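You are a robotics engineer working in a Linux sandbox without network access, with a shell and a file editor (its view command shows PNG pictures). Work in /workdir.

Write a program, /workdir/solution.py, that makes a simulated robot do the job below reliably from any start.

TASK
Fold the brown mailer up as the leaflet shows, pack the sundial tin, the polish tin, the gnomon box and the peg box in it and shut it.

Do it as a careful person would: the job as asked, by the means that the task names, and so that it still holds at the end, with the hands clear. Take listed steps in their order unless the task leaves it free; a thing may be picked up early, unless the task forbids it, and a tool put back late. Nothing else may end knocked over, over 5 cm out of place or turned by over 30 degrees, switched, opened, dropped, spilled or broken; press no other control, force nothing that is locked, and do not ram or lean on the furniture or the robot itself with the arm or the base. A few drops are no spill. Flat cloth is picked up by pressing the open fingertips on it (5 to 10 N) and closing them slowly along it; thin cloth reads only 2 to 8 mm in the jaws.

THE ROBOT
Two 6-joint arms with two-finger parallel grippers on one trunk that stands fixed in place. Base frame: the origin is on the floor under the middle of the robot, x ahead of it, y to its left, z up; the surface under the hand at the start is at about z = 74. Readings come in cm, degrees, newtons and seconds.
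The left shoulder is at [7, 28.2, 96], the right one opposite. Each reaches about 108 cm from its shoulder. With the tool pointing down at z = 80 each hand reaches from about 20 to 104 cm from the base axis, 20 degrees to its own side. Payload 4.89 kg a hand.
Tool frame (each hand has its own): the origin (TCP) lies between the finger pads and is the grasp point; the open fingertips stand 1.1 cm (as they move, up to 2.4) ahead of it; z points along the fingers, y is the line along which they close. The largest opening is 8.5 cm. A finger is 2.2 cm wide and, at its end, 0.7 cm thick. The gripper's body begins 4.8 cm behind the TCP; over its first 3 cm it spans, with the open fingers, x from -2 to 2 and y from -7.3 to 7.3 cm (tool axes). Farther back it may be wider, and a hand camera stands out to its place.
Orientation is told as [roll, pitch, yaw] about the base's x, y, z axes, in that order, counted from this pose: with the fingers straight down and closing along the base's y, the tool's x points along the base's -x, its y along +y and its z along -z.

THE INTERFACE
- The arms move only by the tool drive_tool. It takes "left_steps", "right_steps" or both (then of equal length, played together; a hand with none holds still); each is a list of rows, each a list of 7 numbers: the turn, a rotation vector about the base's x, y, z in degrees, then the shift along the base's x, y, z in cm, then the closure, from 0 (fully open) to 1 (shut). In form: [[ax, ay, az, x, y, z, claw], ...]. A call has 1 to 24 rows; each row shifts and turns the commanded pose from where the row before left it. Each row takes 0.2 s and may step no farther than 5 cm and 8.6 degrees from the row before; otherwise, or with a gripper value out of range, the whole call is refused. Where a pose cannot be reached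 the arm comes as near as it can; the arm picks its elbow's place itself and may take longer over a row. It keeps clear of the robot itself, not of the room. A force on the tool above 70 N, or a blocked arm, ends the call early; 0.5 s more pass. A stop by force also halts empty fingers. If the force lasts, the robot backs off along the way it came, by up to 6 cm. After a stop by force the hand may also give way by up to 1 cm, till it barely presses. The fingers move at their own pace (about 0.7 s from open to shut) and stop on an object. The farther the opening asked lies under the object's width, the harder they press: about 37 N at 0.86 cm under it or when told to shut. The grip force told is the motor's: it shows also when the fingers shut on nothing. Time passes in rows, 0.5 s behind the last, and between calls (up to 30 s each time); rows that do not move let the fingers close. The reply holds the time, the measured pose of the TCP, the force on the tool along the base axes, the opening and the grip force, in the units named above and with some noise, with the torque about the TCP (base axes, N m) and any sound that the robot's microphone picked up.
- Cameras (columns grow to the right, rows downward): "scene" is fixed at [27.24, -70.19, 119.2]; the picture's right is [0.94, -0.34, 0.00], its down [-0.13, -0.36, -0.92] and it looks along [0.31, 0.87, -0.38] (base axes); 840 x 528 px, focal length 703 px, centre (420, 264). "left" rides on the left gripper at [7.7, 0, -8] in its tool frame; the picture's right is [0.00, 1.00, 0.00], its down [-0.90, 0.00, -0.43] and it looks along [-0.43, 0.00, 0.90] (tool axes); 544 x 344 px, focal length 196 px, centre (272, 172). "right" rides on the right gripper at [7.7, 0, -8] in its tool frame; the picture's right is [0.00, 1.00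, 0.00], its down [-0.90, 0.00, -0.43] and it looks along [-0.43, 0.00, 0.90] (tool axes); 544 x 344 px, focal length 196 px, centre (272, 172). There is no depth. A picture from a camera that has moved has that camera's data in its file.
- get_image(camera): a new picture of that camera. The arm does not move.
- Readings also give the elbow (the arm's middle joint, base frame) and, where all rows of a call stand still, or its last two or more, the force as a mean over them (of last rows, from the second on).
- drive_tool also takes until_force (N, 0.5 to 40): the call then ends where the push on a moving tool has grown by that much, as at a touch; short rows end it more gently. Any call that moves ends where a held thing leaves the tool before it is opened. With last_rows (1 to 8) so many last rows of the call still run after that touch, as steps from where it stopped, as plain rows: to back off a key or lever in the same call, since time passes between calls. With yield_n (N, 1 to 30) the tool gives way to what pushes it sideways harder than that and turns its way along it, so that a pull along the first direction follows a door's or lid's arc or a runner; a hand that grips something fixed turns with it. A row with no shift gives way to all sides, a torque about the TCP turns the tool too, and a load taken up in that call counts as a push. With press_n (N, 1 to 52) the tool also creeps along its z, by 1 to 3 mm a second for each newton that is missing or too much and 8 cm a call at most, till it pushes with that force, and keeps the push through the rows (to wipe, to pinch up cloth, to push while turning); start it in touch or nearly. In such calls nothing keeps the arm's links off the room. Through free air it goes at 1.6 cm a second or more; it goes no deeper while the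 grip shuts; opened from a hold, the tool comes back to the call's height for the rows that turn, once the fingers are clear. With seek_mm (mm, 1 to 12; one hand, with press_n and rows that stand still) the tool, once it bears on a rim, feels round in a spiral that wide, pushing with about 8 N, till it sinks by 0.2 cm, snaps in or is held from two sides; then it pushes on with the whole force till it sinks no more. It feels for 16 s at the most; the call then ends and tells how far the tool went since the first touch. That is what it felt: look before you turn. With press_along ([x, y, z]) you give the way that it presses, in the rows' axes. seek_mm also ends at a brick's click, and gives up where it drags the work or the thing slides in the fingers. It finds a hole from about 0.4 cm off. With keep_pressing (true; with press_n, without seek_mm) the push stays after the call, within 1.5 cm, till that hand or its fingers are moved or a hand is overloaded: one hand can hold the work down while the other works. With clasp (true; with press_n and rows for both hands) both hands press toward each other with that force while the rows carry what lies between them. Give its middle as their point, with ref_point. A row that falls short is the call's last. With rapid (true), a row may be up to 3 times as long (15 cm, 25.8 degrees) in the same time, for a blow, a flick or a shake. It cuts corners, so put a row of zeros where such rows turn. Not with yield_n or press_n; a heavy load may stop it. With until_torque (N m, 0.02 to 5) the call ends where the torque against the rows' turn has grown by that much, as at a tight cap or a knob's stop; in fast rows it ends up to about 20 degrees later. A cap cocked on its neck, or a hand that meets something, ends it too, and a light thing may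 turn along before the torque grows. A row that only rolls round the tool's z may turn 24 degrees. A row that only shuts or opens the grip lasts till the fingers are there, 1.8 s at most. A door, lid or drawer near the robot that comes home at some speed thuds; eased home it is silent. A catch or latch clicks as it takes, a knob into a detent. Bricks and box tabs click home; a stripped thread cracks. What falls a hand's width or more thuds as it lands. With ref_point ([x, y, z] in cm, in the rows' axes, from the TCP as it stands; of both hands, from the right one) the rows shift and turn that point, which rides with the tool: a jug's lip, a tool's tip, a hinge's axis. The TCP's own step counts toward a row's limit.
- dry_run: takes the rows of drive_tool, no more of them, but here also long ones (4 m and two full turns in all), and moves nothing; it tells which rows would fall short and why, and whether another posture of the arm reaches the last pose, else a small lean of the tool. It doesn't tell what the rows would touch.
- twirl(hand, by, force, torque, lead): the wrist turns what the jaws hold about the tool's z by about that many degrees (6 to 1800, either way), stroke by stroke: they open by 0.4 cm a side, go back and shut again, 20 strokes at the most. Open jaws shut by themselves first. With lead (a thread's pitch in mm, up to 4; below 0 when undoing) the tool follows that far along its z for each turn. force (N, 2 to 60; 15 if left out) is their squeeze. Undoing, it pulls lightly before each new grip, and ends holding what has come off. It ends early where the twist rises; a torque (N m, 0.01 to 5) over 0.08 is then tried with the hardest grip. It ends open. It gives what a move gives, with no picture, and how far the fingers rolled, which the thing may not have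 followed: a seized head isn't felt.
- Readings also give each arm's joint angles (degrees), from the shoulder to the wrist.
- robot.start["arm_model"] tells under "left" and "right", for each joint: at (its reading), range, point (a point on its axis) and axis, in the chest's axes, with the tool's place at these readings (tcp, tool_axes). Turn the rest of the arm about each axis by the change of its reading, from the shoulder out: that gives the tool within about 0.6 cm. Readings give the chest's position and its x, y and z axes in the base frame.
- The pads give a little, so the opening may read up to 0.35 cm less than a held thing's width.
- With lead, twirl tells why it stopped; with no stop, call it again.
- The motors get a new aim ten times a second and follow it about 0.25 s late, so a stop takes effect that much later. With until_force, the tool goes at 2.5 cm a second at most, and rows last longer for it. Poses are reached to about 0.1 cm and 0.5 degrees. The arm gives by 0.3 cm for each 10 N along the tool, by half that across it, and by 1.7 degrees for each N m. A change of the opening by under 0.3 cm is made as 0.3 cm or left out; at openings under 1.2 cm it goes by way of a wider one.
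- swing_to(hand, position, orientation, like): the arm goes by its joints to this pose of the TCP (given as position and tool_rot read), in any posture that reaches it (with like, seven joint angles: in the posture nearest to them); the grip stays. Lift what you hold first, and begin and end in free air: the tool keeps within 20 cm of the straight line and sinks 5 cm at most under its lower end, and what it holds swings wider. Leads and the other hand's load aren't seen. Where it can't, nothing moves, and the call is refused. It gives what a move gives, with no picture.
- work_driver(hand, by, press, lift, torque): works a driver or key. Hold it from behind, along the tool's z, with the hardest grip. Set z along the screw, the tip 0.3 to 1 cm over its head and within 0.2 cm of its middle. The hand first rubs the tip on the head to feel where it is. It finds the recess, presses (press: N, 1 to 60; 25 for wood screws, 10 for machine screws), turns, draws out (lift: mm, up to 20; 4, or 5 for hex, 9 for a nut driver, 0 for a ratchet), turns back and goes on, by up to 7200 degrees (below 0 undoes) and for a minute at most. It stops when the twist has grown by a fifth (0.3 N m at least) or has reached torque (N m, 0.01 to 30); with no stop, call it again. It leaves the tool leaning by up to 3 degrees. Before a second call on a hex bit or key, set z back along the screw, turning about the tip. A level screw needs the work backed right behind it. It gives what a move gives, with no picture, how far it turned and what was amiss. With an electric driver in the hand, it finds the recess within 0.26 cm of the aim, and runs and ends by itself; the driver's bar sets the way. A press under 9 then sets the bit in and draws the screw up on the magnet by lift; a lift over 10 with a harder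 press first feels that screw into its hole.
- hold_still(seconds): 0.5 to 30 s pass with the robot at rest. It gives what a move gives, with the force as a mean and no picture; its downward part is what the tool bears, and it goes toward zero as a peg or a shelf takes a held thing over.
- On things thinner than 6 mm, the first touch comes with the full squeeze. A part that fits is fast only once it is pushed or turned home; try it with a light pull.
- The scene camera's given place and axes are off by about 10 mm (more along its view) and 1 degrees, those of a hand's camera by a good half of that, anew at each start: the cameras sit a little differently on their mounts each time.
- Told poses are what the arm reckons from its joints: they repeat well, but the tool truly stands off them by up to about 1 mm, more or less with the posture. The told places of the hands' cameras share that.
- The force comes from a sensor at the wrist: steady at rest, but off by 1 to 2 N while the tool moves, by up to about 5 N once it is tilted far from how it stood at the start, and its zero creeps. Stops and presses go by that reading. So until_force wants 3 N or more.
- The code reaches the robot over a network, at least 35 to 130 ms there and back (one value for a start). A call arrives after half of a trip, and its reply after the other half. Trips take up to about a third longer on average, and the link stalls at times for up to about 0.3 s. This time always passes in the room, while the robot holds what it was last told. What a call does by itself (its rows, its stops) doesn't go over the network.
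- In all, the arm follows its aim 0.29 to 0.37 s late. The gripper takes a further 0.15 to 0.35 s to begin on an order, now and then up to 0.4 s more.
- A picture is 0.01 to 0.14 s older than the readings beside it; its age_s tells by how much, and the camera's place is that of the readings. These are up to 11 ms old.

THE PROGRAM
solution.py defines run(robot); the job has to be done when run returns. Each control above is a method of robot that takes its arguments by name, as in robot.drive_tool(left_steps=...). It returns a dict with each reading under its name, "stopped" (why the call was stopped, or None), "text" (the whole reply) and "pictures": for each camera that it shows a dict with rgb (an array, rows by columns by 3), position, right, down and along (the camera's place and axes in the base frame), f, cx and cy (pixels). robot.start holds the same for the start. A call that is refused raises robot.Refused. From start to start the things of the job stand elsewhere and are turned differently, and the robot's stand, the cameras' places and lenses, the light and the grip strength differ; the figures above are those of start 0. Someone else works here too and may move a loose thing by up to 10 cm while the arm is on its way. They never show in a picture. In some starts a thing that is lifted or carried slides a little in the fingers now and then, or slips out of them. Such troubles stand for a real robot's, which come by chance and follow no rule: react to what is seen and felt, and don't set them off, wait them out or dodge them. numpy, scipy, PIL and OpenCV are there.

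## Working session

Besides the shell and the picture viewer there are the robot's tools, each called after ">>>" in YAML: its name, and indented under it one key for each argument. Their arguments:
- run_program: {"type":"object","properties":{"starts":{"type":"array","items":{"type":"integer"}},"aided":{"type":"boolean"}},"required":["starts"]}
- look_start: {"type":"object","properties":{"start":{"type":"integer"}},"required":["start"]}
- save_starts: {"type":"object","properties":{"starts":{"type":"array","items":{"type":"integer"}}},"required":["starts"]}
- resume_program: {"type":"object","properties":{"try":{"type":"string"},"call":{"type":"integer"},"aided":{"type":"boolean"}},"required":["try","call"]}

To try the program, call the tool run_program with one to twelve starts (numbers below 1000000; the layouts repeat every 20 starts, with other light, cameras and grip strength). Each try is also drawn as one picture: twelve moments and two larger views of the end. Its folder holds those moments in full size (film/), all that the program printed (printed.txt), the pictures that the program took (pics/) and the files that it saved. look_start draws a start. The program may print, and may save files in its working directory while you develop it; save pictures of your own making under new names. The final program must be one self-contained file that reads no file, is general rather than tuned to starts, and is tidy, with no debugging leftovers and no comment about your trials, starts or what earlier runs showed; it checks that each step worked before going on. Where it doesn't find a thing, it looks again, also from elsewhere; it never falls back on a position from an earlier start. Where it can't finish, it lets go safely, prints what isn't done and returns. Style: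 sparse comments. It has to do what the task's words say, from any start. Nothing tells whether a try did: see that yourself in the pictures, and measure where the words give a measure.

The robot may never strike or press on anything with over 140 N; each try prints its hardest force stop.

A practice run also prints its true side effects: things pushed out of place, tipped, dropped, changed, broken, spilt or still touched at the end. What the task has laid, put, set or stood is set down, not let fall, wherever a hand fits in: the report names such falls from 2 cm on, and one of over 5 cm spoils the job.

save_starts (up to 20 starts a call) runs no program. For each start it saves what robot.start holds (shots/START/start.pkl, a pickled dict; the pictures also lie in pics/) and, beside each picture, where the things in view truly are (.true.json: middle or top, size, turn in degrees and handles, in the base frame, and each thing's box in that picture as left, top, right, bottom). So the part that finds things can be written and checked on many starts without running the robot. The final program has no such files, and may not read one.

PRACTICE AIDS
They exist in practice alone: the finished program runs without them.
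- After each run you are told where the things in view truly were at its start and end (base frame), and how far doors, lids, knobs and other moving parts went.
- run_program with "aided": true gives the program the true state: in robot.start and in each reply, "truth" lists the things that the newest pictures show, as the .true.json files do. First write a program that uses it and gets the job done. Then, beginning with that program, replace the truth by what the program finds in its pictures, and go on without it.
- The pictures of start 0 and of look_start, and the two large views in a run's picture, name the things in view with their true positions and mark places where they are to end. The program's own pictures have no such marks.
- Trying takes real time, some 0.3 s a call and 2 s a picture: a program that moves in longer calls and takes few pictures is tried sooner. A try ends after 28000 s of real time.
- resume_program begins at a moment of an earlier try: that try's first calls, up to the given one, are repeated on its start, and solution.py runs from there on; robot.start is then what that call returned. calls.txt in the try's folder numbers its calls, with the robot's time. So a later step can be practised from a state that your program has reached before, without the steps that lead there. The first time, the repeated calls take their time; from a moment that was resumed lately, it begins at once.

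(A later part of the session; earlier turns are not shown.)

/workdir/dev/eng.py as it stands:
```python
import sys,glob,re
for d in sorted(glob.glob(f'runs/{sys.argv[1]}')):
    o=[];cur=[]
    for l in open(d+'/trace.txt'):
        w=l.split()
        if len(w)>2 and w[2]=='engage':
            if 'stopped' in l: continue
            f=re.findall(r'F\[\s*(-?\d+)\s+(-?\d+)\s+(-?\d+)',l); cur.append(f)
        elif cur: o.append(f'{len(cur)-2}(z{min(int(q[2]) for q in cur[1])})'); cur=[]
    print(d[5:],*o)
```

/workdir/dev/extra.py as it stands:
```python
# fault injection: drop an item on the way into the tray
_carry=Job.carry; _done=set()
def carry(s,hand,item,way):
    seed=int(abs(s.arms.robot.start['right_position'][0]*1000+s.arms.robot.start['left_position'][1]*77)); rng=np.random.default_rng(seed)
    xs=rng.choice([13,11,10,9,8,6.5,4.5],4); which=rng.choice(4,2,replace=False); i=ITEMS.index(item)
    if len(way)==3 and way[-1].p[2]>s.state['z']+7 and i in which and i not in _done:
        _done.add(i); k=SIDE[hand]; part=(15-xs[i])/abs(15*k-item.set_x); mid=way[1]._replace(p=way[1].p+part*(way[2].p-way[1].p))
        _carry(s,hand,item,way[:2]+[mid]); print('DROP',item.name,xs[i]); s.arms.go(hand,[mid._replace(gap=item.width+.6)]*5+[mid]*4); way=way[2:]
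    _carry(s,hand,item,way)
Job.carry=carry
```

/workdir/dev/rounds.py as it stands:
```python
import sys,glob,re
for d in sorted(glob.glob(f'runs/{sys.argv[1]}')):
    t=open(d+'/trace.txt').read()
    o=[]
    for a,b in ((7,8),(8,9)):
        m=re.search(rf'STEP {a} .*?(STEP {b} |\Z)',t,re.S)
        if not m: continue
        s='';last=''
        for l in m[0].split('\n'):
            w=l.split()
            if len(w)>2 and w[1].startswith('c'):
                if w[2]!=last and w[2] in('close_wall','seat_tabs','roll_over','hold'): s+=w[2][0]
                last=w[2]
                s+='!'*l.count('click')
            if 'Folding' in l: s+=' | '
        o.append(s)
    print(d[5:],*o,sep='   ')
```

>>> run_program:
  starts: [40,41,43,45,46,47,49,52]
  aided: true

```text
start 40: the program ran to its end; ended at 1360 s after 614 calls; force stops 0; side effects: none; picture: runs/050_start40/film.png
truly, at the start (base frame, cm): brown mailer middle [53.1, 0.6, 74.1], turned -15.0 degrees; sundial tin middle [53.2, -17.8, 74.9], turned -164.0 degrees; brown mailer inside top [53.2, 0.9, 74.3], turned -15.0 degrees; polish tin middle [44.5, -16.9, 74.9], turned -37.0 degrees; gnomon box middle [42.4, 31.0, 74.8], turned 95.0 degrees; peg box middle [73.1, 24.8, 74.8], turned -119.0 degrees; brown mailer tuck flap middle [59.8, 25.4, 74.1], turned to -0.0 degrees (shut 90.0, open 0.0); brown mailer left lid wing middle [47.7, 20.2, 74.1], turned to 0.0 degrees (shut 90.0, open 0.0); brown mailer lid middle [57.7, 17.4, 74.1], turned to -0.0 degrees (shut 90.0, open 0.0); brown mailer left back ear middle [44.2, 11.9, 74.1], turned to 0.0 degrees (shut 90.0, open 0.0); brown mailer right front ear middle [62.1, -10.8, 74.1], turned to -0.0 degrees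 (shut 90.0, open 0.0); brown mailer right lid wing middle [67.7, 14.8, 74.1], turned to 0.0 degrees (shut 90.0, open 0.0); brown mailer back wall middle [55.4, 9.1, 74.1], turned to -0.0 degrees (shut 90.0, open 0.0); brown mailer right inner wall middle [71.2, -4.3, 74.1], turned to 0.0 degrees (shut 90.0, open 0.0); brown mailer right wall top middle [68.1, -3.5, 74.1], turned to 0.0 degrees (shut 90.0, open 0.0); brown mailer right outer wall middle [65.0, -2.6, 74.1], turned to -0.0 degrees (shut 90.0, open 0.0)
truly, at the end (base frame, cm): brown mailer left wall top middle [53.9, 12.2, 80.0], turned to 88.8 degrees (shut 90.0, open 0.0); brown mailer right wall top middle [54.3, -5.8, 79.9], turned to 91.1 degrees (shut 90.0, open 0.0); brown mailer left lid wing middle [54.0, 11.5, 77.6], turned to 88.9 degrees (shut 90.0, open 0.0); brown mailer right lid wing middle [54.3, -5.0, 77.6], turned to 88.9 degrees (shut 90.0, open 0.0); brown mailer left outer wall middle [53.9, 12.6, 77.1], turned to 89.5 degrees (shut 90.0, open 0.0); brown mailer right outer wall middle [54.3, -6.1, 77.1], turned to 89.5 degrees (shut 90.0, open 0.0); brown mailer left inner wall middle [53.9, 11.9, 77.1], turned to 90.5 degrees (shut 90.0, open 0.0); brown mailer right inner wall middle [54.3, -5.4, 77.1], turned to 88.2 degrees (shut 90.0, open 0.0); brown mailer lid middle [54.2, 3.2, 79.7], turned to 91.1 degrees (shut 90.0, open 0.0); brown mailer front wall middle [48.2, 3.1, 77.0], turned to 89.2 degrees (shut 90.0, open 0.0); brown mailer tuck flap middle [48.5, 3.1, 76.9], turned to 88.5 degrees (shut 90.0, open 0.0)
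truly, parts that move: brown mailer tuck flap turns from 90 (shut) to 0 (open) degrees: -0 at the start, -38.2 to 114 on the way, 88.5 at the end; brown mailer left lid wing turns from 90 (shut) to 0 (open) degrees: 0 at the start, -2.7 to 155.6 on the way, 88.9 at the end; brown mailer lid turns from 90 (shut) to 0 (open) degrees: -0 at the start, -6.3 to 91.1 on the way, 91.1 at the end; brown mailer left back ear turns from 90 (shut) to 0 (open) degrees: 0 at the start, 0 to 142.9 on the way, 89.5 at the end; brown mailer right front ear turns from 90 (shut) to 0 (open) degrees: -0 at the start, -0 to 138.1 on the way, 89.5 at the end; brown mailer right lid wing turns from 90 (shut) to 0 (open) degrees: 0 at the start, -1.4 to 152.7 on the way, 88.9 at the end; brown mailer back wall turns from 90 (shut) to 0 (open) degrees: -0 at the start, -0 to 124.6 on the way, 89.4 at the end; brown mailer right inner wall turns from 90 (shut) to 0 (open) degrees: 0 at the start, 0 to 110.3 on the way, 88.2 at the end

start 41: the program ran to its end; ended at 1316 s after 596 calls; force stops 0; side effects: order gnomon was dropped, not set down; gnomon box was let fall 6 cm into its place; picture: runs/050_start41/film.png
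truly, at the start (base frame, cm): brown mailer middle [53.3, -0.7, 74.1], turned -92.0 degrees; sundial tin middle [81.4, -21.2, 74.9], turned 78.0 degrees; brown mailer inside top [53.7, -0.7, 74.3], turned -92.0 degrees; polish tin middle [69.5, -25.4, 74.9], turned -99.0 degrees; gnomon box middle [61.1, 28.2, 74.8], turned -153.0 degrees; peg box middle [73.1, 32.3, 74.8], turned -119.0 degrees; brown mailer right inner wall middle [52.8, -19.3, 74.1], turned to 0.0 degrees (shut 90.0, open 0.0); brown mailer right back ear middle [61.7, -12.5, 74.1], turned to 0.0 degrees (shut 90.0, open 0.0); brown mailer right wall top middle [52.9, -16.2, 74.1], turned to 0.0 degrees (shut 90.0, open 0.0); brown mailer left inner wall middle [53.8, 18.0, 74.1], turned to 0.0 degrees (shut 90.0, open 0.0); brown mailer right outer wall middle [53.0, -12.9, 74.1], turned to -0.0 degrees (shut 90.0, open 0.0); brown mailer right lid wing middle [70.6, -11.5, 74.1], turned to 0.0 degrees (shut 90.0, open 0.0); brown mailer left wall top middle [53.8, 14.8, 74.1], turned to 0.0 degrees (shut 90.0, open 0.0); brown mailer left back ear middle [62.3, 10.7, 74.1], turned to 0.0 degrees (shut 90.0, open 0.0); brown mailer left outer wall middle [53.7, 11.6, 74.1], turned to 0.0 degrees (shut 90.0, open 0.0); brown mailer left lid wing middle [71.2, 9.2, 74.1], turned to 0.0 degrees (shut 90.0, open 0.0)
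truly, at the end (base frame, cm): brown mailer left wall top middle [61.6, 9.2, 79.9], turned to 92.7 degrees (shut 90.0, open 0.0); brown mailer right wall top middle [61.7, -8.9, 79.9], turned to 90.8 degrees (shut 90.0, open 0.0); brown mailer left lid wing middle [61.6, 8.4, 77.6], turned to 89.8 degrees (shut 90.0, open 0.0); brown mailer right lid wing middle [61.7, -8.1, 77.6], turned to 88.9 degrees (shut 90.0, open 0.0); brown mailer left outer wall middle [61.6, 9.5, 77.1], turned to 89.5 degrees (shut 90.0, open 0.0); brown mailer right outer wall middle [61.7, -9.2, 77.1], turned to 89.5 degrees (shut 90.0, open 0.0); brown mailer left inner wall middle [61.6, 8.8, 77.1], turned to 86.6 degrees (shut 90.0, open 0.0); brown mailer right inner wall middle [61.7, -8.5, 77.1], turned to 88.5 degrees (shut 90.0, open 0.0); brown mailer lid middle [61.7, 0.1, 79.7], turned to 91.1 degrees (shut 90.0, open 0.0); brown mailer front wall middle [55.7, 0.1, 77.0], turned to 89.3 degrees (shut 90.0, open 0.0); brown mailer tuck flap middle [56.0, 0.1, 76.9], turned to 88.4 degrees (shut 90.0, open 0.0)
truly, parts that move: brown mailer right inner wall turns from 90 (shut) to 0 (open) degrees: 0 at the start, 0 to 106.8 on the way, 88.5 at the end; brown mailer right back ear turns from 90 (shut) to 0 (open) degrees: 0 at the start, 0 to 144.2 on the way, 89.5 at the end; brown mailer right wall top turns from 90 (shut) to 0 (open) degrees: 0 at the start, 0 to 99.6 on the way, 90.8 at the end; brown mailer left inner wall turns from 90 (shut) to 0 (open) degrees: 0 at the start, 0 to 107.8 on the way, 86.6 at the end; brown mailer right outer wall turns from 90 (shut) to 0 (open) degrees: -0 at the start, -0 to 90.4 on the way, 89.5 at the end; brown mailer right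 lid wing turns from 90 (shut) to 0 (open) degrees: 0 at the start, -1.5 to 155.6 on the way, 88.9 at the end; brown mailer left wall top turns from 90 (shut) to 0 (open) degrees: 0 at the start, 0 to 99.6 on the way, 92.7 at the end; brown mailer left back ear turns from 90 (shut) to 0 (open) degrees: 0 at the start, 0 to 145.1 on the way, 89.5 at the end

start 43: the program ran to its end; ended at 1284 s after 590 calls; force stops 0; side effects: none; picture: runs/050_start43/film.png
truly, at the start (base frame, cm): brown mailer middle [51.7, -8.8, 74.1], turned -112.0 degrees; sundial tin middle [52.1, -40.6, 74.9], turned 166.0 degrees; brown mailer inside top [52.1, -8.9, 74.3], turned -112.0 degrees; polish tin middle [61.5, -37.1, 74.9], turned 29.0 degrees; gnomon box middle [46.6, 15.5, 74.8], turned 68.0 degrees; peg box middle [69.7, 12.5, 74.8], turned 11.0 degrees; brown mailer left inner wall middle [58.9, 8.5, 74.1], turned to 0.0 degrees (shut 90.0, open 0.0); brown mailer left wall top middle [57.7, 5.5, 74.1], turned to 0.0 degrees (shut 90.0, open 0.0); brown mailer left outer wall middle [56.4, 2.5, 74.1], turned to -0.0 degrees (shut 90.0, open 0.0); brown mailer left front ear middle [48.2, 5.3, 74.1], turned to -0.0 degrees (shut 90.0, open 0.0); brown mailer right lid wing middle [64.0, -25.0, 74.1], turned to 0.0 degrees (shut 90.0, open 0.0); brown mailer left back ear middle [64.2, -1.4, 74.1], turned to 0.0 degrees (shut 90.0, open 0.0); brown mailer right back ear middle [55.3, -22.8, 74.1], turned to 0.0 degrees (shut 90.0, open 0.0); brown mailer front wall middle [43.6, -5.4, 74.1], turned to 0.0 degrees (shut 90.0, open 0.0); brown mailer tuck flap middle [75.5, -18.6, 74.1], turned to -0.0 degrees (shut 90.0, open 0.0); brown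 mailer lid middle [67.9, -15.4, 74.1], turned to -0.0 degrees (shut 90.0, open 0.0)
truly, at the end (base frame, cm): brown mailer left wall top middle [53.5, 9.4, 79.9], turned to 91.3 degrees (shut 90.0, open 0.0); brown mailer right wall top middle [54.6, -8.6, 79.9], turned to 90.8 degrees (shut 90.0, open 0.0); brown mailer left lid wing middle [53.6, 8.7, 77.6], turned to 88.9 degrees (shut 90.0, open 0.0); brown mailer left outer wall middle [53.5, 9.8, 77.1], turned to 89.5 degrees (shut 90.0, open 0.0); brown mailer right lid wing middle [54.5, -7.8, 77.6], turned to 88.9 degrees (shut 90.0, open 0.0); brown mailer right outer wall middle [54.6, -8.9, 77.1], turned to 89.5 degrees (shut 90.0, open 0.0); brown mailer left inner wall middle [53.5, 9.1, 77.1], turned to 88.0 degrees (shut 90.0, open 0.0); brown mailer right inner wall middle [54.5, -8.2, 77.1], turned to 88.5 degrees (shut 90.0, open 0.0); brown mailer lid middle [54.1, 0.4, 79.7], turned to 91.3 degrees (shut 90.0, open 0.0); brown mailer front wall middle [48.1, 0.1, 77.0], turned to 89.3 degrees (shut 90.0, open 0.0); brown mailer back wall middle [59.9, 0.8, 77.1], turned to 91.0 degrees (shut 90.0, open 0.0)
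truly, parts that move: brown mailer left inner wall turns from 90 (shut) to 0 (open) degrees: 0 at the start, 0 to 100.1 on the way, 88 at the end; brown mailer left wall top turns from 90 (shut) to 0 (open) degrees: 0 at the start, 0 to 98.8 on the way, 91.3 at the end; brown mailer left outer wall turns from 90 (shut) to 0 (open) degrees: -0 at the start, -0 to 90.4 on the way, 89.5 at the end; brown mailer left front ear turns from 90 (shut) to 0 (open) degrees: -0 at the start, -0 to 139.6 on the way, 89.5 at the end; brown mailer right lid wing turns from 90 (shut) to 0 (open) degrees: 0 at the start, -1.4 to 153.1 on the way, 88.9 at the end; brown mailer left back ear turns from 90 (shut) to 0 (open) degrees: 0 at the start, 0 to 143.3 on the way, 89.5 at the end; brown mailer right back ear turns from 90 (shut) to 0 (open) degrees: 0 at the start, 0 to 142.3 on the way, 89.5 at the end; brown mailer front wall turns from 90 (shut) to 0 (open) degrees: 0 at the start, 0 to 122.3 on the way, 89.3 at the end

start 45: the program ran to its end; ended at 1240 s after 544 calls; force stops 0; side effects: none; picture: runs/050_start45/film.png
truly, at the start (base frame, cm): brown mailer middle [55.2, 2.4, 74.1], turned -80.0 degrees; sundial tin middle [52.1, -32.3, 74.9], turned 169.0 degrees; brown mailer inside top [55.6, 2.5, 74.3], turned -80.0 degrees; polish tin middle [44.9, -19.9, 74.9], turned 10.0 degrees; gnomon box middle [44.0, 29.3, 74.8], turned 156.0 degrees; peg box middle [66.3, 30.4, 74.8], turned -158.0 degrees; brown mailer left inner wall middle [51.8, 20.8, 74.1], turned to 0.0 degrees (shut 90.0, open 0.0); brown mailer left wall top middle [52.4, 17.7, 74.1], turned to 0.0 degrees (shut 90.0, open 0.0); brown mailer left back ear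 middle [61.6, 15.4, 74.1], turned to 0.0 degrees (shut 90.0, open 0.0); brown mailer left outer wall middle [53.0, 14.5, 74.1], turned to -0.0 degrees (shut 90.0, open 0.0); brown mailer left lid wing middle [70.6, 15.8, 74.1], turned to 0.0 degrees (shut 90.0, open 0.0); brown mailer right inner wall middle [58.6, -15.9, 74.1], turned to 0.0 degrees (shut 90.0, open 0.0); brown mailer right wall top middle [58.0, -12.8, 74.1], turned to 0.0 degrees (shut 90.0, open 0.0); brown mailer left front ear middle [44.6, 12.3, 74.1], turned to -0.0 degrees (shut 90.0, open 0.0); brown mailer right back ear middle [65.8, -7.4, 74.1], turned to 0.0 degrees (shut 90.0, open 0.0); brown mailer right outer wall middle [57.4, -9.6, 74.1], turned to -0.0 degrees (shut 90.0, open 0.0)
truly, at the end (base frame, cm): brown mailer left wall top middle [53.6, 9.8, 79.9], turned to 91.1 degrees (shut 90.0, open 0.0); brown mailer right wall top middle [54.1, -8.2, 80.0], turned to 89.8 degrees (shut 90.0, open 0.0); brown mailer left lid wing middle [53.6, 9.0, 77.6], turned to 88.9 degrees (shut 90.0, open 0.0); brown mailer right lid wing middle [54.1, -7.5, 77.6], turned to 88.9 degrees (shut 90.0, open 0.0); brown mailer left outer wall middle [53.6, 10.1, 77.1], turned to 89.5 degrees (shut 90.0, open 0.0); brown mailer right outer wall middle [54.1, -8.6, 77.1], turned to 89.5 degrees (shut 90.0, open 0.0); brown mailer left inner wall middle [53.6, 9.4, 77.1], turned to 88.2 degrees (shut 90.0, open 0.0); brown mailer right inner wall middle [54.1, -7.9, 77.1], turned to 89.4 degrees (shut 90.0, open 0.0); brown mailer lid middle [53.9, 0.8, 79.7], turned to 91.0 degrees (shut 90.0, open 0.0); brown mailer front wall middle [47.9, 0.6, 77.0], turned to 89.2 degrees (shut 90.0, open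 0.0); brown mailer tuck flap middle [48.2, 0.6, 76.9], turned to 88.5 degrees (shut 90.0, open 0.0)
truly, parts that move: brown mailer left inner wall turns from 90 (shut) to 0 (open) degrees: 0 at the start, 0 to 99.3 on the way, 88.2 at the end; brown mailer left wall top turns from 90 (shut) to 0 (open) degrees: 0 at the start, 0 to 99.7 on the way, 91.1 at the end; brown mailer left back ear turns from 90 (shut) to 0 (open) degrees: 0 at the start, 0 to 142.7 on the way, 89.5 at the end; brown mailer left outer wall turns from 90 (shut) to 0 (open) degrees: -0 at the start, -0 to 90.4 on the way, 89.5 at the end; brown mailer left lid wing turns from 90 (shut) to 0 (open) degrees: 0 at the start, -2.1 to 157.3 on the way, 88.9 at the end; brown mailer right inner wall turns from 90 (shut) to 0 (open) degrees: 0 at the start, 0 to 109.5 on the way, 89.4 at the end; brown mailer right wall top turns from 90 (shut) to 0 (open) degrees: 0 at the start, 0 to 99.1 on the way, 89.8 at the end; brown mailer left front ear turns from 90 (shut) to 0 (open) degrees: -0 at the start, -0 to 139.2 on the way, 89.5 at the end

start 46: the program ran to its end; ended at 1301 s after 582 calls; force stops 0; side effects: order gnomon was dropped, not set down; gnomon box was let fall 6 cm into its place; picture: runs/050_start46/film.png
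truly, at the start (base frame, cm): brown mailer middle [49.8, 5.4, 74.1], turned -175.0 degrees; sundial tin middle [55.6, -26.0, 74.9], turned -170.0 degrees; brown mailer inside top [49.9, 5.0, 74.3], turned -175.0 degrees; polish tin middle [57.1, -42.4, 74.9], turned -43.0 degrees; gnomon box middle [47.4, 25.0, 74.8], turned -128.0 degrees; peg box middle [56.8, 27.6, 74.8], turned 62.0 degrees; brown mailer front wall middle [49.1, 14.1, 74.1], turned to 0.0 degrees (shut 90.0, open 0.0); brown mailer left front ear middle [60.7, 15.0, 74.1], turned to -0.0 degrees (shut 90.0, open 0.0); brown mailer right front ear middle [37.6, 13.1, 74.1], turned to -0.0 degrees (shut 90.0, open 0.0); brown mailer left outer wall middle [62.0, 6.4, 74.1], turned to -0.0 degrees (shut 90.0, open 0.0); brown mailer tuck flap middle [51.9, -20.2, 74.1], turned to -0.0 degrees (shut 90.0, open 0.0); brown mailer left wall top middle [65.3, 6.7, 74.1], turned to 0.0 degrees (shut 90.0, open 0.0); brown mailer left inner wall middle [68.4, 6.9, 74.1], turned to 0.0 degrees (shut 90.0, open 0.0); brown mailer left lid wing middle [61.6, -11.3, 74.1], turned to 0.0 degrees (shut 90.0, open 0.0); brown mailer right outer wall middle [37.6, 4.4, 74.1], turned to -0.0 degrees (shut 90.0, open 0.0); brown mailer lid middle [51.3, -12.0, 74.1], turned to -0.0 degrees (shut 90.0, open 0.0)
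truly, at the end (base frame, cm): brown mailer left wall top middle [47.8, 9.6, 80.0], turned to 89.6 degrees (shut 90.0, open 0.0); brown mailer right wall top middle [48.3, -8.5, 80.0], turned to 90.0 degrees (shut 90.0, open 0.0); brown mailer left lid wing middle [47.8, 8.8, 77.6], turned to 88.9 degrees (shut 90.0, open 0.0); brown mailer right lid wing middle [48.3, -7.7, 77.6], turned to 88.9 degrees (shut 90.0, open 0.0); brown mailer left outer wall middle [47.8, 9.9, 77.1], turned to 89.5 degrees (shut 90.0, open 0.0); brown mailer right outer wall middle [48.3, -8.8, 77.1], turned to 89.5 degrees (shut 90.0, open 0.0); brown mailer left inner wall middle [47.8, 9.2, 77.1], turned to 89.7 degrees (shut 90.0, open 0.0); brown mailer right inner wall middle [48.3, -8.1, 77.1], turned to 89.3 degrees (shut 90.0, open 0.0); brown mailer lid middle [48.1, 0.6, 79.7], turned to 91.1 degrees (shut 90.0, open 0.0); brown mailer front wall middle [42.1, 0.4, 77.0], turned to 89.2 degrees (shut 90.0, open 0.0); brown mailer tuck flap middle [42.4, 0.4, 76.9], turned to 88.4 degrees (shut 90.0, open 0.0); brown mailer back wall middle [53.9, 0.7, 77.1], turned to 91.2 degrees (shut 90.0, open 0.0)
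truly, parts that move: brown mailer front wall turns from 90 (shut) to 0 (open) degrees: 0 at the start, 0 to 120.7 on the way, 89.2 at the end; brown mailer left front ear turns from 90 (shut) to 0 (open) degrees: -0 at the start, -0 to 140.1 on the way, 89.5 at the end; brown mailer right front ear turns from 90 (shut) to 0 (open) degrees: -0 at the start, -0 to 138.6 on the way, 89.5 at the end; brown mailer left outer wall turns from 90 (shut) to 0 (open) degrees: -0 at the start, -0 to 90.4 on the way, 89.5 at the end; brown mailer tuck flap turns from 90 (shut) to 0 (open) degrees: -0 at the start, -38.5 to 115.5 on the way, 88.4 at the end; brown mailer left wall top turns from 90 (shut) to 0 (open) degrees: 0 at the start, 0 to 99.1 on the way, 89.6 at the end; brown mailer left inner wall turns from 90 (shut) to 0 (open) degrees: 0 at the start, 0 to 108.9 on the way, 89.7 at the end; brown mailer left lid wing turns from 90 (shut) to 0 (open) degrees: 0 at the start, -1.8 to 156.5 on the way, 88.9 at the end

start 47: the program ran to its end; ended at 1573 s after 669 calls; force stops 0; side effects: order pegs was dropped, not set down; peg box was let fall 5 cm into its place; picture: runs/050_start47/film.png
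truly, at the start (base frame, cm): brown mailer middle [64.1, 8.7, 74.1], turned 146.0 degrees; sundial tin middle [63.8, -33.1, 74.9], turned -48.0 degrees; brown mailer inside top [63.9, 8.4, 74.3], turned 146.0 degrees; polish tin middle [61.3, -24.4, 74.9], turned -17.0 degrees; gnomon box middle [54.7, 32.4, 74.8], turned 125.0 degrees; peg box middle [69.2, 30.5, 74.8], turned 29.0 degrees; brown mailer left lid wing middle [62.9, -11.6, 74.1], turned to 0.0 degrees (shut 90.0, open 0.0); brown mailer left back ear middle [68.9, -4.9, 74.1], turned to 0.0 degrees (shut 90.0, open 0.0); brown mailer right front ear middle [59.3, 22.4, 74.1], turned to -0.0 degrees (shut 90.0, open 0.0); brown mailer lid middle [54.4, -5.8, 74.1], turned to -0.0 degrees (shut 90.0, open 0.0); brown mailer tuck flap middle [49.8, -12.7, 74.1], turned to -0.0 degrees (shut 90.0, open 0.0); brown mailer right wall top middle [51.2, 17.3, 74.1], turned to 0.0 degrees (shut 90.0, open 0.0); brown mailer right inner wall middle [48.6, 19.1, 74.1], turned to 0.0 degrees (shut 90.0, open 0.0); brown mailer right outer wall middle [53.9, 15.5, 74.1], turned to -0.0 degrees (shut 90.0, open 0.0); brown mailer left inner wall middle [79.6, -1.6, 74.1], turned to 0.0 degrees (shut 90.0, open 0.0); brown mailer left wall top middle [77.0, 0.1, 74.1], turned to 0.0 degrees (shut 90.0, open 0.0)
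truly, at the end (base frame, cm): brown mailer left wall top middle [59.7, 8.6, 79.9], turned to 93.1 degrees (shut 90.0, open 0.0); brown mailer right wall top middle [62.2, -9.2, 79.9], turned to 93.6 degrees (shut 90.0, open 0.0); brown mailer right lid wing middle [62.1, -8.4, 77.6], turned to 90.3 degrees (shut 90.0, open 0.0); brown mailer left lid wing middle [59.9, 7.7, 77.6], turned to 93.1 degrees (shut 90.0, open 0.0); brown mailer left outer wall middle [59.7, 9.0, 77.1], turned to 89.5 degrees (shut 90.0, open 0.0); brown mailer right outer wall middle [62.2, -9.6, 77.1], turned to 89.5 degrees (shut 90.0, open 0.0); brown mailer left inner wall middle [59.8, 8.2, 77.1], turned to 86.2 degrees (shut 90.0, open 0.0); brown mailer right inner wall middle [62.1, -8.9, 77.1], turned to 85.7 degrees (shut 90.0, open 0.0); brown mailer lid middle [61.0, -0.3, 79.7], turned to 91.2 degrees (shut 90.0, open 0.0); brown mailer front wall middle [55.1, -1.1, 77.0], turned to 89.3 degrees (shut 90.0, open 0.0); brown mailer back wall middle [66.7, 0.5, 77.1], turned to 91.1 degrees (shut 90.0, open 0.0)
truly, parts that move: brown mailer left lid wing turns from 90 (shut) to 0 (open) degrees: 0 at the start, -2.2 to 157.9 on the way, 93.1 at the end; brown mailer left back ear turns from 90 (shut) to 0 (open) degrees: 0 at the start, 0 to 145.4 on the way, 89.5 at the end; brown mailer right front ear turns from 90 (shut) to 0 (open) degrees: -0 at the start, -0 to 135.9 on the way, 89.5 at the end; brown mailer lid turns from 90 (shut) to 0 (open) degrees: -0 at the start, -7.2 to 91.2 on the way, 91.2 at the end; brown mailer tuck flap turns from 90 (shut) to 0 (open) degrees: -0 at the start, -39.3 to 114.6 on the way, 88.4 at the end; brown mailer right wall top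 turns from 90 (shut) to 0 (open) degrees: 0 at the start, 0 to 99.8 on the way, 93.6 at the end; brown mailer right inner wall turns from 90 (shut) to 0 (open) degrees: 0 at the start, 0 to 100.2 on the way, 85.7 at the end; brown mailer right outer wall turns from 90 (shut) to 0 (open) degrees: -0 at the start, -0 to 90.4 on the way, 89.5 at the end

start 49: the program ran to its end; ended at 1307 s after 601 calls; force stops 0; side effects: order dial was dropped, not set down; order pegs was dropped, not set down; sundial tin was let fall 7 cm into its place; peg box was let fall 5 cm into its place; picture: runs/050_start49/film.png
truly, at the start (base frame, cm): brown mailer middle [43.9, -4.1, 74.1], turned -57.0 degrees; sundial tin middle [54.9, -26.5, 74.9], turned 105.0 degrees; brown mailer inside top [44.2, -3.9, 74.3], turned -57.0 degrees; polish tin middle [33.9, -24.0, 74.9], turned -24.0 degrees; gnomon box middle [69.6, 26.7, 74.8], turned -68.0 degrees; peg box middle [47.1, 28.6, 74.8], turned -80.0 degrees; brown mailer left lid wing middle [52.8, 14.1, 74.1], turned to 0.0 degrees (shut 90.0, open 0.0); brown mailer left back ear middle [44.7, 10.3, 74.1], turned to 0.0 degrees (shut 90.0, open 0.0); brown mailer lid middle [58.4, 5.4, 74.1], turned to -0.0 degrees (shut 90.0, open 0.0); brown mailer tuck flap middle [65.3, 10.0, 74.1], turned to -0.0 degrees (shut 90.0, open 0.0); brown mailer back wall middle [51.2, 0.7, 74.1], turned to -0.0 degrees (shut 90.0, open 0.0); brown mailer right inner wall middle [54.1, -19.7, 74.1], turned to 0.0 degrees (shut 90.0, open 0.0); brown mailer left wall top middle [35.3, 8.8, 74.1], turned to 0.0 degrees (shut 90.0, open 0.0); brown mailer left outer wall middle [37.1, 6.1, 74.1], turned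 to -0.0 degrees (shut 90.0, open 0.0); brown mailer left inner wall middle [33.6, 11.4, 74.1], turned to 0.0 degrees (shut 90.0, open 0.0); brown mailer right wall top middle [52.4, -17.1, 74.1], turned to 0.0 degrees (shut 90.0, open 0.0)
truly, at the end (base frame, cm): brown mailer middle [51.3, -0.9, 74.1], turned -87.0 degrees; sundial tin middle [52.8, -6.5, 75.2], turned 105.0 degrees; brown mailer inside top [51.7, -0.9, 74.3], turned -87.0 degrees; polish tin middle [47.9, -7.2, 75.2], turned -25.0 degrees; gnomon box middle [51.3, 4.6, 75.1], turned -1.0 degrees; peg box middle [49.5, -0.5, 75.1], turned -2.0 degrees; brown mailer tuck flap middle [45.5, -1.2, 87.4], turned to 29.6 degrees (shut 90.0, open 0.0); brown mailer right lid wing middle [51.5, -9.2, 81.9], turned to 87.8 degrees (shut 90.0, open 0.0); brown mailer left lid wing middle [50.7, 7.4, 81.9], turned to 87.8 degrees (shut 90.0, open 0.0); brown mailer left wall top middle [50.9, 8.1, 79.9], turned to 92.5 degrees (shut 90.0, open 0.0); brown mailer right wall top middle [51.7, -9.9, 79.9], turned to 90.7 degrees (shut 90.0, open 0.0); brown mailer lid middle [52.5, -0.9, 83.5], turned to 50.5 degrees (shut 90.0, open 0.0); brown mailer left outer wall middle [50.8, 8.4, 77.1], turned to 89.5 degrees (shut 90.0, open 0.0); brown mailer right outer wall middle [51.7, -10.3, 77.1], turned to 89.5 degrees (shut 90.0, open 0.0); brown mailer right inner wall middle [51.7, -9.5, 77.1], turned to 88.6 degrees (shut 90.0, open 0.0); brown mailer front wall middle [45.4, -1.2, 77.0], turned to 89.8 degrees (shut 90.0, open 0.0)
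truly, parts that move: brown mailer left lid wing turns from 90 (shut) to 0 (open) degrees: 0 at the start, -2.1 to 152.4 on the way, 87.8 at the end; brown mailer left back ear turns from 90 (shut) to 0 (open) degrees: 0 at the start, 0 to 143.4 on the way, 89.5 at the end; brown mailer lid turns from 90 (shut) to 0 (open) degrees: -0 at the start, -6.6 to 81 on the way, 50.5 at the end; brown mailer tuck flap turns from 90 (shut) to 0 (open) degrees: -0 at the start, -38.8 to 90 on the way, 29.6 at the end; brown mailer back wall turns from 90 (shut) to 0 (open) degrees: -0 at the start, -0 to 124.5 on the way, 89.4 at the end; brown mailer right inner wall turns from 90 (shut) to 0 (open) degrees: 0 at the start, 0 to 110.6 on the way, 88.6 at the end; brown mailer left wall top turns from 90 (shut) to 0 (open) degrees: 0 at the start, 0 to 99.7 on the way, 92.5 at the end; brown mailer left outer wall turns from 90 (shut) to 0 (open) degrees: -0 at the start, -0 to 90.4 on the way, 89.5 at the end

start 52: the program ran to its end; ended at 1164 s after 525 calls; force stops 0; side effects: order dial was dropped, not set down; order polish was dropped, not set down; sundial tin was let fall 7 cm into its place; polish tin was let fall 7 cm into its place; picture: runs/050_start52/film.png
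truly, at the start (base frame, cm): brown mailer middle [66.8, -7.6, 74.1], turned 80.0 degrees; sundial tin middle [63.9, -36.4, 74.9], turned -78.0 degrees; brown mailer inside top [66.4, -7.6, 74.3], turned 80.0 degrees; polish tin middle [79.8, -31.7, 74.9], turned 149.0 degrees; gnomon box middle [53.3, 16.5, 74.8], turned 95.0 degrees; peg box middle [65.8, 30.3, 74.8], turned 179.0 degrees; brown mailer left inner wall middle [63.5, -26.0, 74.1], turned to 0.0 degrees (shut 90.0, open 0.0); brown mailer left wall top middle [64.1, -22.9, 74.1], turned to 0.0 degrees (shut 90.0, open 0.0); brown mailer right lid wing middle [51.3, 5.6, 74.1], turned to 0.0 degrees (shut 90.0, open 0.0); brown mailer left outer wall middle [64.7, -19.7, 74.1], turned to -0.0 degrees (shut 90.0, open 0.0); brown mailer right back ear middle [60.3, 5.3, 74.1], turned to 0.0 degrees (shut 90.0, open 0.0); brown mailer left front ear middle [73.3, -20.6, 74.1], turned to -0.0 degrees (shut 90.0, open 0.0); brown mailer right inner wall middle [70.1, 10.7, 74.1], turned to 0.0 degrees (shut 90.0, open 0.0); brown mailer left back ear middle [56.2, -17.5, 74.1], turned to 0.0 degrees (shut 90.0, open 0.0); brown mailer right wall top middle [69.5, 7.6, 74.1], turned to 0.0 degrees (shut 90.0, open 0.0); brown mailer right outer wall middle [69.0, 4.4, 74.1], turned to -0.0 degrees (shut 90.0, open 0.0)
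truly, at the end (base frame, cm): brown mailer right wall top middle [64.5, -12.2, 79.9], turned to 90.5 degrees (shut 90.0, open 0.0); brown mailer left wall top middle [63.6, 5.9, 80.0], turned to 88.4 degrees (shut 90.0, open 0.0); brown mailer right lid wing middle [64.5, -11.4, 77.6], turned to 88.9 degrees (shut 90.0, open 0.0); brown mailer left lid wing middle [63.7, 5.1, 77.6], turned to 88.9 degrees (shut 90.0, open 0.0); brown mailer right outer wall middle [64.5, -12.5, 77.1], turned to 89.5 degrees (shut 90.0, open 0.0); brown mailer left outer wall middle [63.6, 6.2, 77.1], turned to 89.5 degrees (shut 90.0, open 0.0); brown mailer right inner wall middle [64.5, -11.8, 77.1], turned to 88.8 degrees (shut 90.0, open 0.0); brown mailer left inner wall middle [63.7, 5.5, 77.1], turned to 90.9 degrees (shut 90.0, open 0.0); brown mailer lid middle [64.1, -3.2, 79.7], turned to 91.1 degrees (shut 90.0, open 0.0); brown mailer front wall middle [58.1, -3.4, 77.0], turned to 89.2 degrees (shut 90.0, open 0.0); brown mailer tuck flap middle [58.4, -3.4, 76.9], turned to 88.4 degrees (shut 90.0, open 0.0)
truly, parts that move: brown mailer left inner wall turns from 90 (shut) to 0 (open) degrees: 0 at the start, 0 to 110.1 on the way, 90.9 at the end; brown mailer left wall top turns from 90 (shut) to 0 (open) degrees: 0 at the start, 0 to 98.8 on the way, 88.4 at the end; brown mailer right lid wing turns from 90 (shut) to 0 (open) degrees: 0 at the start, -1.4 to 156.1 on the way, 88.9 at the end; brown mailer left outer wall turns from 90 (shut) to 0 (open) degrees: -0 at the start, -0 to 90.4 on the way, 89.5 at the end; brown mailer right back ear turns from 90 (shut) to 0 (open) degrees: 0 at the start, 0 to 146.1 on the way, 89.5 at the end; brown mailer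 left front ear turns from 90 (shut) to 0 (open) degrees: -0 at the start, -0 to 139.3 on the way, 89.5 at the end; brown mailer right inner wall turns from 90 (shut) to 0 (open) degrees: 0 at the start, 0 to 109.8 on the way, 88.8 at the end; brown mailer left back ear turns from 90 (shut) to 0 (open) degrees: 0 at the start, 0 to 143.7 on the way, 89.5 at the end
```

```bash
cd /workdir && ./G | grep -v "look\|STEP\| set \|tray \|click" | cut -c1-200; python3 dev/rounds.py '050*'; python3 dev/eng.py '050*'
```

```text
== 050_start40
15 z74.05 edge 38.0 right -36.0 depth 84.8
859 DROP sundial tin 10.0
864 Packing the sundial tin: the sundial tin slipped out.
876 tray
1050 Packing the gnomon box: the gnomon box slipped out.
1360 END (sun, ([5.03, 2.56, 1.15])) (pol, ([5.54, -2.15, 1.15])) (gno, ([-5.41, 0.76, 1.05])) (peg, ([-0.24, -0.94, 1.05]))
== 050_start41
14 z74.04 edge 43.2 right -46.0 depth 92.0
823 DROP polish tin 11.0
828 Packing the polish tin: the polish tin slipped out.
956 DROP gnomon box 8.0
961 Packing the gnomon box: the gnomon box slipped out.
1316 END (sun, ([4.74, 2.43, 1.16])) (pol, ([5.19, -2.37, 1.16])) (gno, ([-5.68, 0.12, 1.06])) (peg, ([-0.4 , -1.33, 1.06]))
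== 050_start43
14 z73.96 edge 38.0 right -50.8 depth 86.8
725 DROP sundial tin 13.0
730 Packing the sundial tin: the sundial tin slipped out.
740 tray
924 DROP gnomon box 11.0
929 Packing the gnomon box: the gnomon box slipped out.
1284 END (sun, ([4.67, 2.7 , 1.24])) (pol, ([5.21, -2.04, 1.24])) (gno, ([-5.57, 0.46, 1.14])) (peg, ([-0.33, -0.83, 1.14]))
== 050_start45
15 z74.03 edge 38.0 right -41.2 depth 82.8
36 Putting the polish tin aside: the polish tin slipped out.
796 DROP sundial tin 4.5
801 Packing the sundial tin: the sundial tin slipped out.
861 DROP polish tin 10.0
866 Packing the polish tin: the polish tin slipped out.
1240 END (sun, ([4.73, 2.65, 1.17])) (pol, ([5.3 , -2.07, 1.17])) (gno, ([-5.63, 0.72, 1.07])) (peg, ([-0.17, -0.82, 1.07]))
== 050_start46
14 z73.98 edge 32.8 right -50.8 depth 80.0
829 DROP sundial tin 9.0
834 Packing the sundial tin: the sundial tin slipped out.
845 tray
1024 DROP gnomon box 4.5
1028 Packing the gnomon box: the gnomon box slipped out.
1073 Packing the peg box: the fingers missed the peg box.
1301 END (sun, ([4.75, 2.57, 1.22])) (pol, ([5.21, -2.15, 1.22])) (gno, ([-5.63, 0.06, 1.12])) (peg, ([-0.25, -0.89, 1.12]))
== 050_start47
15 z74.05 edge 42.8 right -46.0 depth 92.8
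1011 DROP polish tin 11.0
1016 Packing the polish tin: the polish tin slipped out.
1222 DROP peg box 4.5
1226 Packing the peg box: the peg box slipped out.
1346 Folding the left wing: the mailer seems to have moved.
1573 END (sun, ([4.84, 2.76, 1.15])) (pol, ([5.39, -2.16, 1.15])) (gno, ([-5.33, 0.71, 1.05])) (peg, ([-1.74, -1.09, 1.05]))
== 050_start49
14 z74.00 edge 28.0 right -40.8 depth 77.6
82 Putting the gnomon box aside: the fingers missed the gnomon box.
840 DROP sundial tin 4.5
845 Packing the sundial tin: the sundial tin slipped out.
899 Packing the polish tin: the polish tin slipped out.
1077 DROP peg box 4.5
1081 Packing the peg box: the peg box slipped out.
1307 END (sun, ([5.69, 1.36, 1.2])) (pol, ([6.21, -3.57, 1.2])) (gno, ([-5.46, 0.27, 1.1])) (peg, ([-0.43, -1.72, 1.1]))
== 050_start52
14 z74.02 edge 48.0 right -46.0 depth 94.0
36 Putting the gnomon box aside: the gnomon box slipped out.
789 DROP sundial tin 8.0
794 Packing the sundial tin: the sundial tin slipped out.
855 DROP polish tin 4.5
859 Packing the polish tin: the polish tin slipped out.
1164 END (sun, ([4.8 , 2.56, 1.18])) (pol, ([5.38, -2.08, 1.18])) (gno, ([-5.61, 0.54, 1.08])) (peg, ([-0.26, -0.71, 1.08]))
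050_start40   rcs!!h   hrcscs!!h
050_start41   rcs!!h   hrcs!!h
050_start43   rcs!!h   hrc!!sh
050_start45   rcscs!!h   hrc!!sh
050_start46   rcscs!!h   hrcs!!h
050_start47   rc!!sh   hrc!!sh
050_start49   rcscs!!h   hrcs!!h
050_start52   rcs!!h   hrcs!!h
050_start40 1(z3) 1(z4) 2(z2) 2(z2) 2(z4) 5(z4) 2(z4) 4(z2)
050_start41 1(z2) 2(z2) 4(z2) 3(z2) 2(z5) 4(z3) 2(z4) 4(z3)
050_start43 1(z1) 2(z2) 4(z4) 3(z4) 2(z7) 4(z6) 2(z6) 4(z4)
050_start45 1(z4) 1(z3) 1(z4) 3(z2) 2(z4) 4(z3) 2(z6) 4(z5)
050_start46 1(z3) 2(z3) 3(z4) 3(z2) 2(z8) 4(z4) 1(z7) 4(z5)
050_start47 2(z3) 2(z3) 4(z3) 4(z1) 3(z3) 3(z3) 2(z6) 6(z5) 1(z6) 5(z7)
050_start49 2(z4) 2(z3) 1(z4) 2(z3) 2(z8) 5(z4) 2(z4) 6(z3)
050_start52 1(z2) 2(z3) 3(z4) 3(z4) 2(z4) 4(z3) 2(z6) 4(z4)
```

```bash
cd /workdir && mv dev/extra.py dev/extra_drop.py; ./G 050_start49 trace | sed -n '/STEP 12/,$p' | grep -v "sight\|back_off\|views_from" | cut -c1-170; ./G 050_start49 | grep "tray\|DROP\|Packing" | cut -c1-150; for s in 40 49 45 52; do echo == $s; ./G 050_start$s trace | grep -B5 -A0 "slipped out" | grep -v sight | cut -c1-110; done
```

```text
1210 ## STEP 12 c565 fold the tuck flap
1213 c566 approach |l[-9.97 -1.49 9.81] F[0 0 1] g4.02 
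1215 c567 approach |l[-9.96 -1.44 6.55] F[0 -1 1] g4.02 
1218 c568 hold |l[-9.88 -1.42 5.75] F[-1 -3 24] g4.17 G4 
1220 c570 approach |r[2.49 6.38 26.46] F[0 0 0] g6.04 
1224 c571 approach |r[2.49 6.39 19.16] F[0 0 0] g6.04 
1227 c572 fold_tuck |r[2.47 6.36 19.] F[-3 0 1] g0.31 G27 tuck=2 
1231 c573 fold_tuck |r[2.47 6.52 17.52] F[-5 3 0] g0.27 G27 lid=-6 tuck=90 
1235 c575 fold_tuck |r[2.5 5.17 18.49] F[-4 3 2] g0.27 G27 lid=-1 tuck=50 
1239 c576 fold_tuck |r[2.6 1.15 22.04] F[-2 3 -2] g2.5 
1245 ## look c581 [0.83, 0.88] (44.3,-0.6,-87.1) err(-0.03,0.05,0.9) tuck50/49 lw88/85 ls90/93 li90/86 rw90/87
1245 ## STEP 13 c581 shut the lid
1248 c582 approach |l[-9.91 -1.5 9.84] F[0 0 1] g4.06 
1250 c583 approach |l[-9.95 -1.45 6.53] F[0 -1 1] g4.06 
1253 c584 hold |l[-9.84 -1.45 5.76] F[-1 -5 27] g4.13 G6 
1255 c586 approach |r[1.01 3.35 24.41] F[0 0 0] g8.5 
1259 c587 approach |r[1. 3.4 15.47] F[-1 0 0] g8.5 
1266 c588 shut_lid |r[0.99 -5.56 13.14] F[1 0 3] g8.5 lw=88 lid=40 tuck=48 stopped in row 21 (left hand): the held thing left the tool; the comma
1266 c589 shut_lid |l[-9.86 -1.64 5.71] F[-4 -7 28] g4.21 G7 |r[0.96 -5.61 13.04] F[1 -2 7] g8.5 G6 
1269 c590 shut_lid |r[1.09 -3.41 11.63] F[3 -3 6] g7.06 G4 lid=64 tuck=1 
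1272 c591 shut_lid |r[0.99 -2.92 10.58] F[0 -2 3] g5.5 G3 lid=67 tuck=12 stopped in row 14 (right hand): the held thing left the tool; the comm
1278 c592 shut_lid |l[-9.93 -1.51 4.84] F[0 -1 0] g4.02 |r[1.01 -1.88 10.09] F[0 0 0] g3.71 tuck=26 stopped in row 24 (right hand): the held thing left the tool; the comm
1280 c593 shut_lid |l[-9.93 -1.51 4.83] F[-1 -1 1] g4.02 |r[1.01 -1.88 10.12] F[0 1 0] g3.71 
1284 c594 shut_lid |r[1.01 -2.9 7.45] F[-1 1 0] g4.06 lid=74 tuck=31 
1286 c595 shut_lid |r[0.92 -5.19 8.56] F[0 0 1] g8.07 
1291 c596 shut_lid |r[0.98 -6.94 5.85] F[0 0 2] g8.07 lid=81 tuck=36 
1307 ## look c601 [0.87, 0.11, 0.72, 0.61] (51.2,-0.9,-87.9) err(-0.07,0.03,-0.9) lid88/50 tuck86/30 li90/87
1307 ## END (sun, ([5.69, 1.36, 1.2])) (pol, ([6.21, -3.57, 1.2])) (gno, ([-5.46, 0.27, 1.1])) (peg, ([-0.43, -1.72, 1.1]))
840 DROP sundial tin 4.5
845 Packing the sundial tin: the sundial tin slipped out.
856 tray sun[4.5 1.3]e0.1
880 tray sun[5. 2.6]e0.1
899 Packing the polish tin: the polish tin slipped out.
910 tray sun[5. 2.6]e0.1
960 tray sun[4.9 2.6]e0.1 pol[2.7 -2.4]e0.1
985 tray sun[5. 2.6]e0.1 pol[5.4 -2.3]e0.1
1033 tray sun[4.9 2.6]e0.1 pol[5.4 -2.3]e0.1 gno[-3.3 0.4]e0.1y-0
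1053 tray sun[4.9 2.6]e0.1 pol[5.4 -2.3]e0.1 gno[-5.6 0.6]e0.2y-4
1077 DROP peg box 4.5
1081 Packing the peg box: the peg box slipped out.
1092 tray sun[4.9 2.6]e0.1 pol[5.4 -2.3]e0.1 gno[-5.8 2.2]e1.7y0 peg[-5.1 -1.1]e0.5y-2
1119 tray sun[4.8 2.5]e0.1 pol[5.4 -2.3]e0.1 gno[-5.7 0.8]e0.5y-8 peg[-2.5 -1.]e0.1y-6
1144 tray sun[4.9 2.5]e0.1 pol[5.4 -2.3]e0.2 gno[-5.4 0.7]e0.1y-3 peg[-0.7 -0.9]e0.1y-4
== 40
858 c368 carry |r[14.98 -1.99 8.4] F[0 0 0] g5.2 G17 
859 c369 carry |r[10. -0.34 8.43] F[0 0 0] g5.2 G17 
859 ## DROP sundial tin 10.0
863 c370 carry |r[9.96 -0.34 8.33] F[0 0 0] g4.8 
864 c371 carry |r[2.41 2.04 8.31] F[1 0 0] g4.8 
864 ## Packing the sundial tin: the sundial tin slipped out.
--
1044 c467 carry |l[-34.6 -5.25 3.36] F[1 0 -1] g3.56 G10 
1046 c468 carry |l[-23.98 -2. 3.4] F[1 0 -1] g3.56 G10 
1048 c470 carry |l[-15.98 -2.03 3.35] F[1 0 -1] g3.56 G11 
1049 c471 carry |l[-15.22 -2.02 7.35] F[1 -1 -1] g3.24 stopped in row 4 (left hand): the held thing left the t
1050 c472 carry |l[-14.97 -2.06 8.29] F[1 -1 -1] g3.24 |r[29.69 -4.07 26.01] F[0 0 -1] g8.48 
1050 ## Packing the gnomon box: the gnomon box slipped out.
== 49
838 c368 carry |r[15.01 -1.86 8.41] F[-1 1 -2] g5.19 G17 
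840 c369 carry |r[4.52 1.46 8.45] F[-1 1 -1] g5.19 G17 
840 ## DROP sundial tin 4.5
844 c370 carry |r[4.51 1.48 8.37] F[0 1 -1] g4.76 
845 c371 carry |r[2.48 2.09 8.38] F[-1 1 0] g4.76 
845 ## Packing the sundial tin: the sundial tin slipped out.
--
892 c398 pick |r[34.16 0.47 0.79] F[0 0 1] g4.17 G17 
894 c399 pick |r[34.16 0.49 3.37] F[-1 0 0] g4.17 G16 
895 c400 carry |r[34.17 0.49 3.36] F[-1 1 -1] g4.17 G18 
898 c401 carry |r[23.96 -2.05 3.26] F[1 1 0] g3.78 stopped in row 8 (right hand): the held thing left the tool
899 c402 carry |l[-30.16 -2.53 26.01] F[1 0 1] g8.46 |r[23.97 -2.04 3.27] F[0 0 0] g3.78 
899 ## Packing the polish tin: the polish tin slipped out.
--
1074 c499 carry |l[-14.89 -2.05 8.45] F[1 0 0] g3.35 G16 
1077 c500 carry |l[-4.4 -1.17 8.36] F[0 0 0] g3.35 G15 
1077 ## DROP peg box 4.5
1080 c501 carry |l[-4.41 -1.16 8.33] F[1 0 1] g3.0 
1081 c502 carry |l[-0.19 -0.78 8.33] F[1 0 0] g3.0 
1081 ## Packing the peg box: the peg box slipped out.
== 45
27 c21 approach |r[20.13 -14.21 1.16] F[0 0 0] g6.39 
30 c22 pick |r[20.13 -14.21 0.75] F[0 0 1] g4.17 G16 
32 c23 pick |r[20.13 -14.2 3.37] F[0 0 0] g4.17 G17 
34 c24 carry |r[25.75 -6.39 3.28] F[0 0 0] g3.69 stopped in row 7 (right hand): the held thing left the tool; 
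36 c25 carry |l[-31. 1.75 26.02] F[1 0 1] g8.5 |r[30.55 0.2 3.29] F[0 0 0] g3.69 
36 ## Putting the polish tin aside: the polish tin slipped out.
--
794 c331 carry |r[15.09 -1.99 8.38] F[1 -1 -3] g5.16 G17 
796 c332 carry |r[4.56 1.35 8.33] F[1 -1 -2] g5.16 G18 
796 ## DROP sundial tin 4.5
800 c333 carry |r[4.57 1.38 8.3] F[1 -1 -1] g4.89 
801 c334 carry |r[2.53 2.01 8.38] F[1 -1 -1] g4.89 
801 ## Packing the sundial tin: the sundial tin slipped out.
--
859 c367 carry |r[15.16 -2.09 8.33] F[0 -1 -1] g4.17 G17 
861 c368 carry |r[10.17 -2.16 8.29] F[1 0 0] g4.17 G17 
861 ## DROP polish tin 10.0
864 c369 carry |r[10.18 -2.16 8.24] F[1 0 0] g3.84 
866 c370 carry |r[2.87 -2.25 8.24] F[0 0 -1] g3.84 
866 ## Packing the polish tin: the polish tin slipped out.
== 52
29 c23 pick |l[21.31 17.46 3.29] F[0 0 -1] g3.55 G10 
32 c24 carry |l[36.38 19.17 3.28] F[0 0 0] g3.55 G10 
34 c25 set_down |l[36.38 19.12 1.93] F[1 0 1] g3.23 stopped in row 5 (left hand): the held thing left the tool
34 c26 set_down |l[36.38 19.11 1.93] F[0 0 0] g3.23 |r[-30.89 9.03 26.02] F[0 0 0] g8.5 
36 c27 set_down |l[36.44 19.08 1.71] F[1 0 2] g3.23 stopped in row 5 (left hand): the force on the tool change
36 ## Putting the gnomon box aside: the gnomon box slipped out.
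--
787 c343 carry |r[14.92 -2. 8.35] F[0 1 0] g5.15 G6 
789 c344 carry |r[7.91 0.28 8.33] F[0 1 -1] g5.15 G6 
789 ## DROP sundial tin 8.0
792 c345 carry |r[7.9 0.3 8.29] F[0 1 0] g4.8 
794 c346 carry |r[2.44 2.04 8.28] F[0 1 0] g4.8 
794 ## Packing the sundial tin: the sundial tin slipped out.
--
852 c379 carry |r[15.04 -1.97 8.27] F[1 0 0] g4.16 G5 
855 c380 carry |r[4.49 -2.17 8.31] F[1 0 0] g4.16 G6 
855 ## DROP polish tin 4.5
858 c381 carry |r[4.49 -2.16 8.28] F[1 0 0] g3.81 
859 c382 carry |r[2.72 -2.21 8.26] F[1 0 0] g3.81 
859 ## Packing the polish tin: the polish tin slipped out.
```

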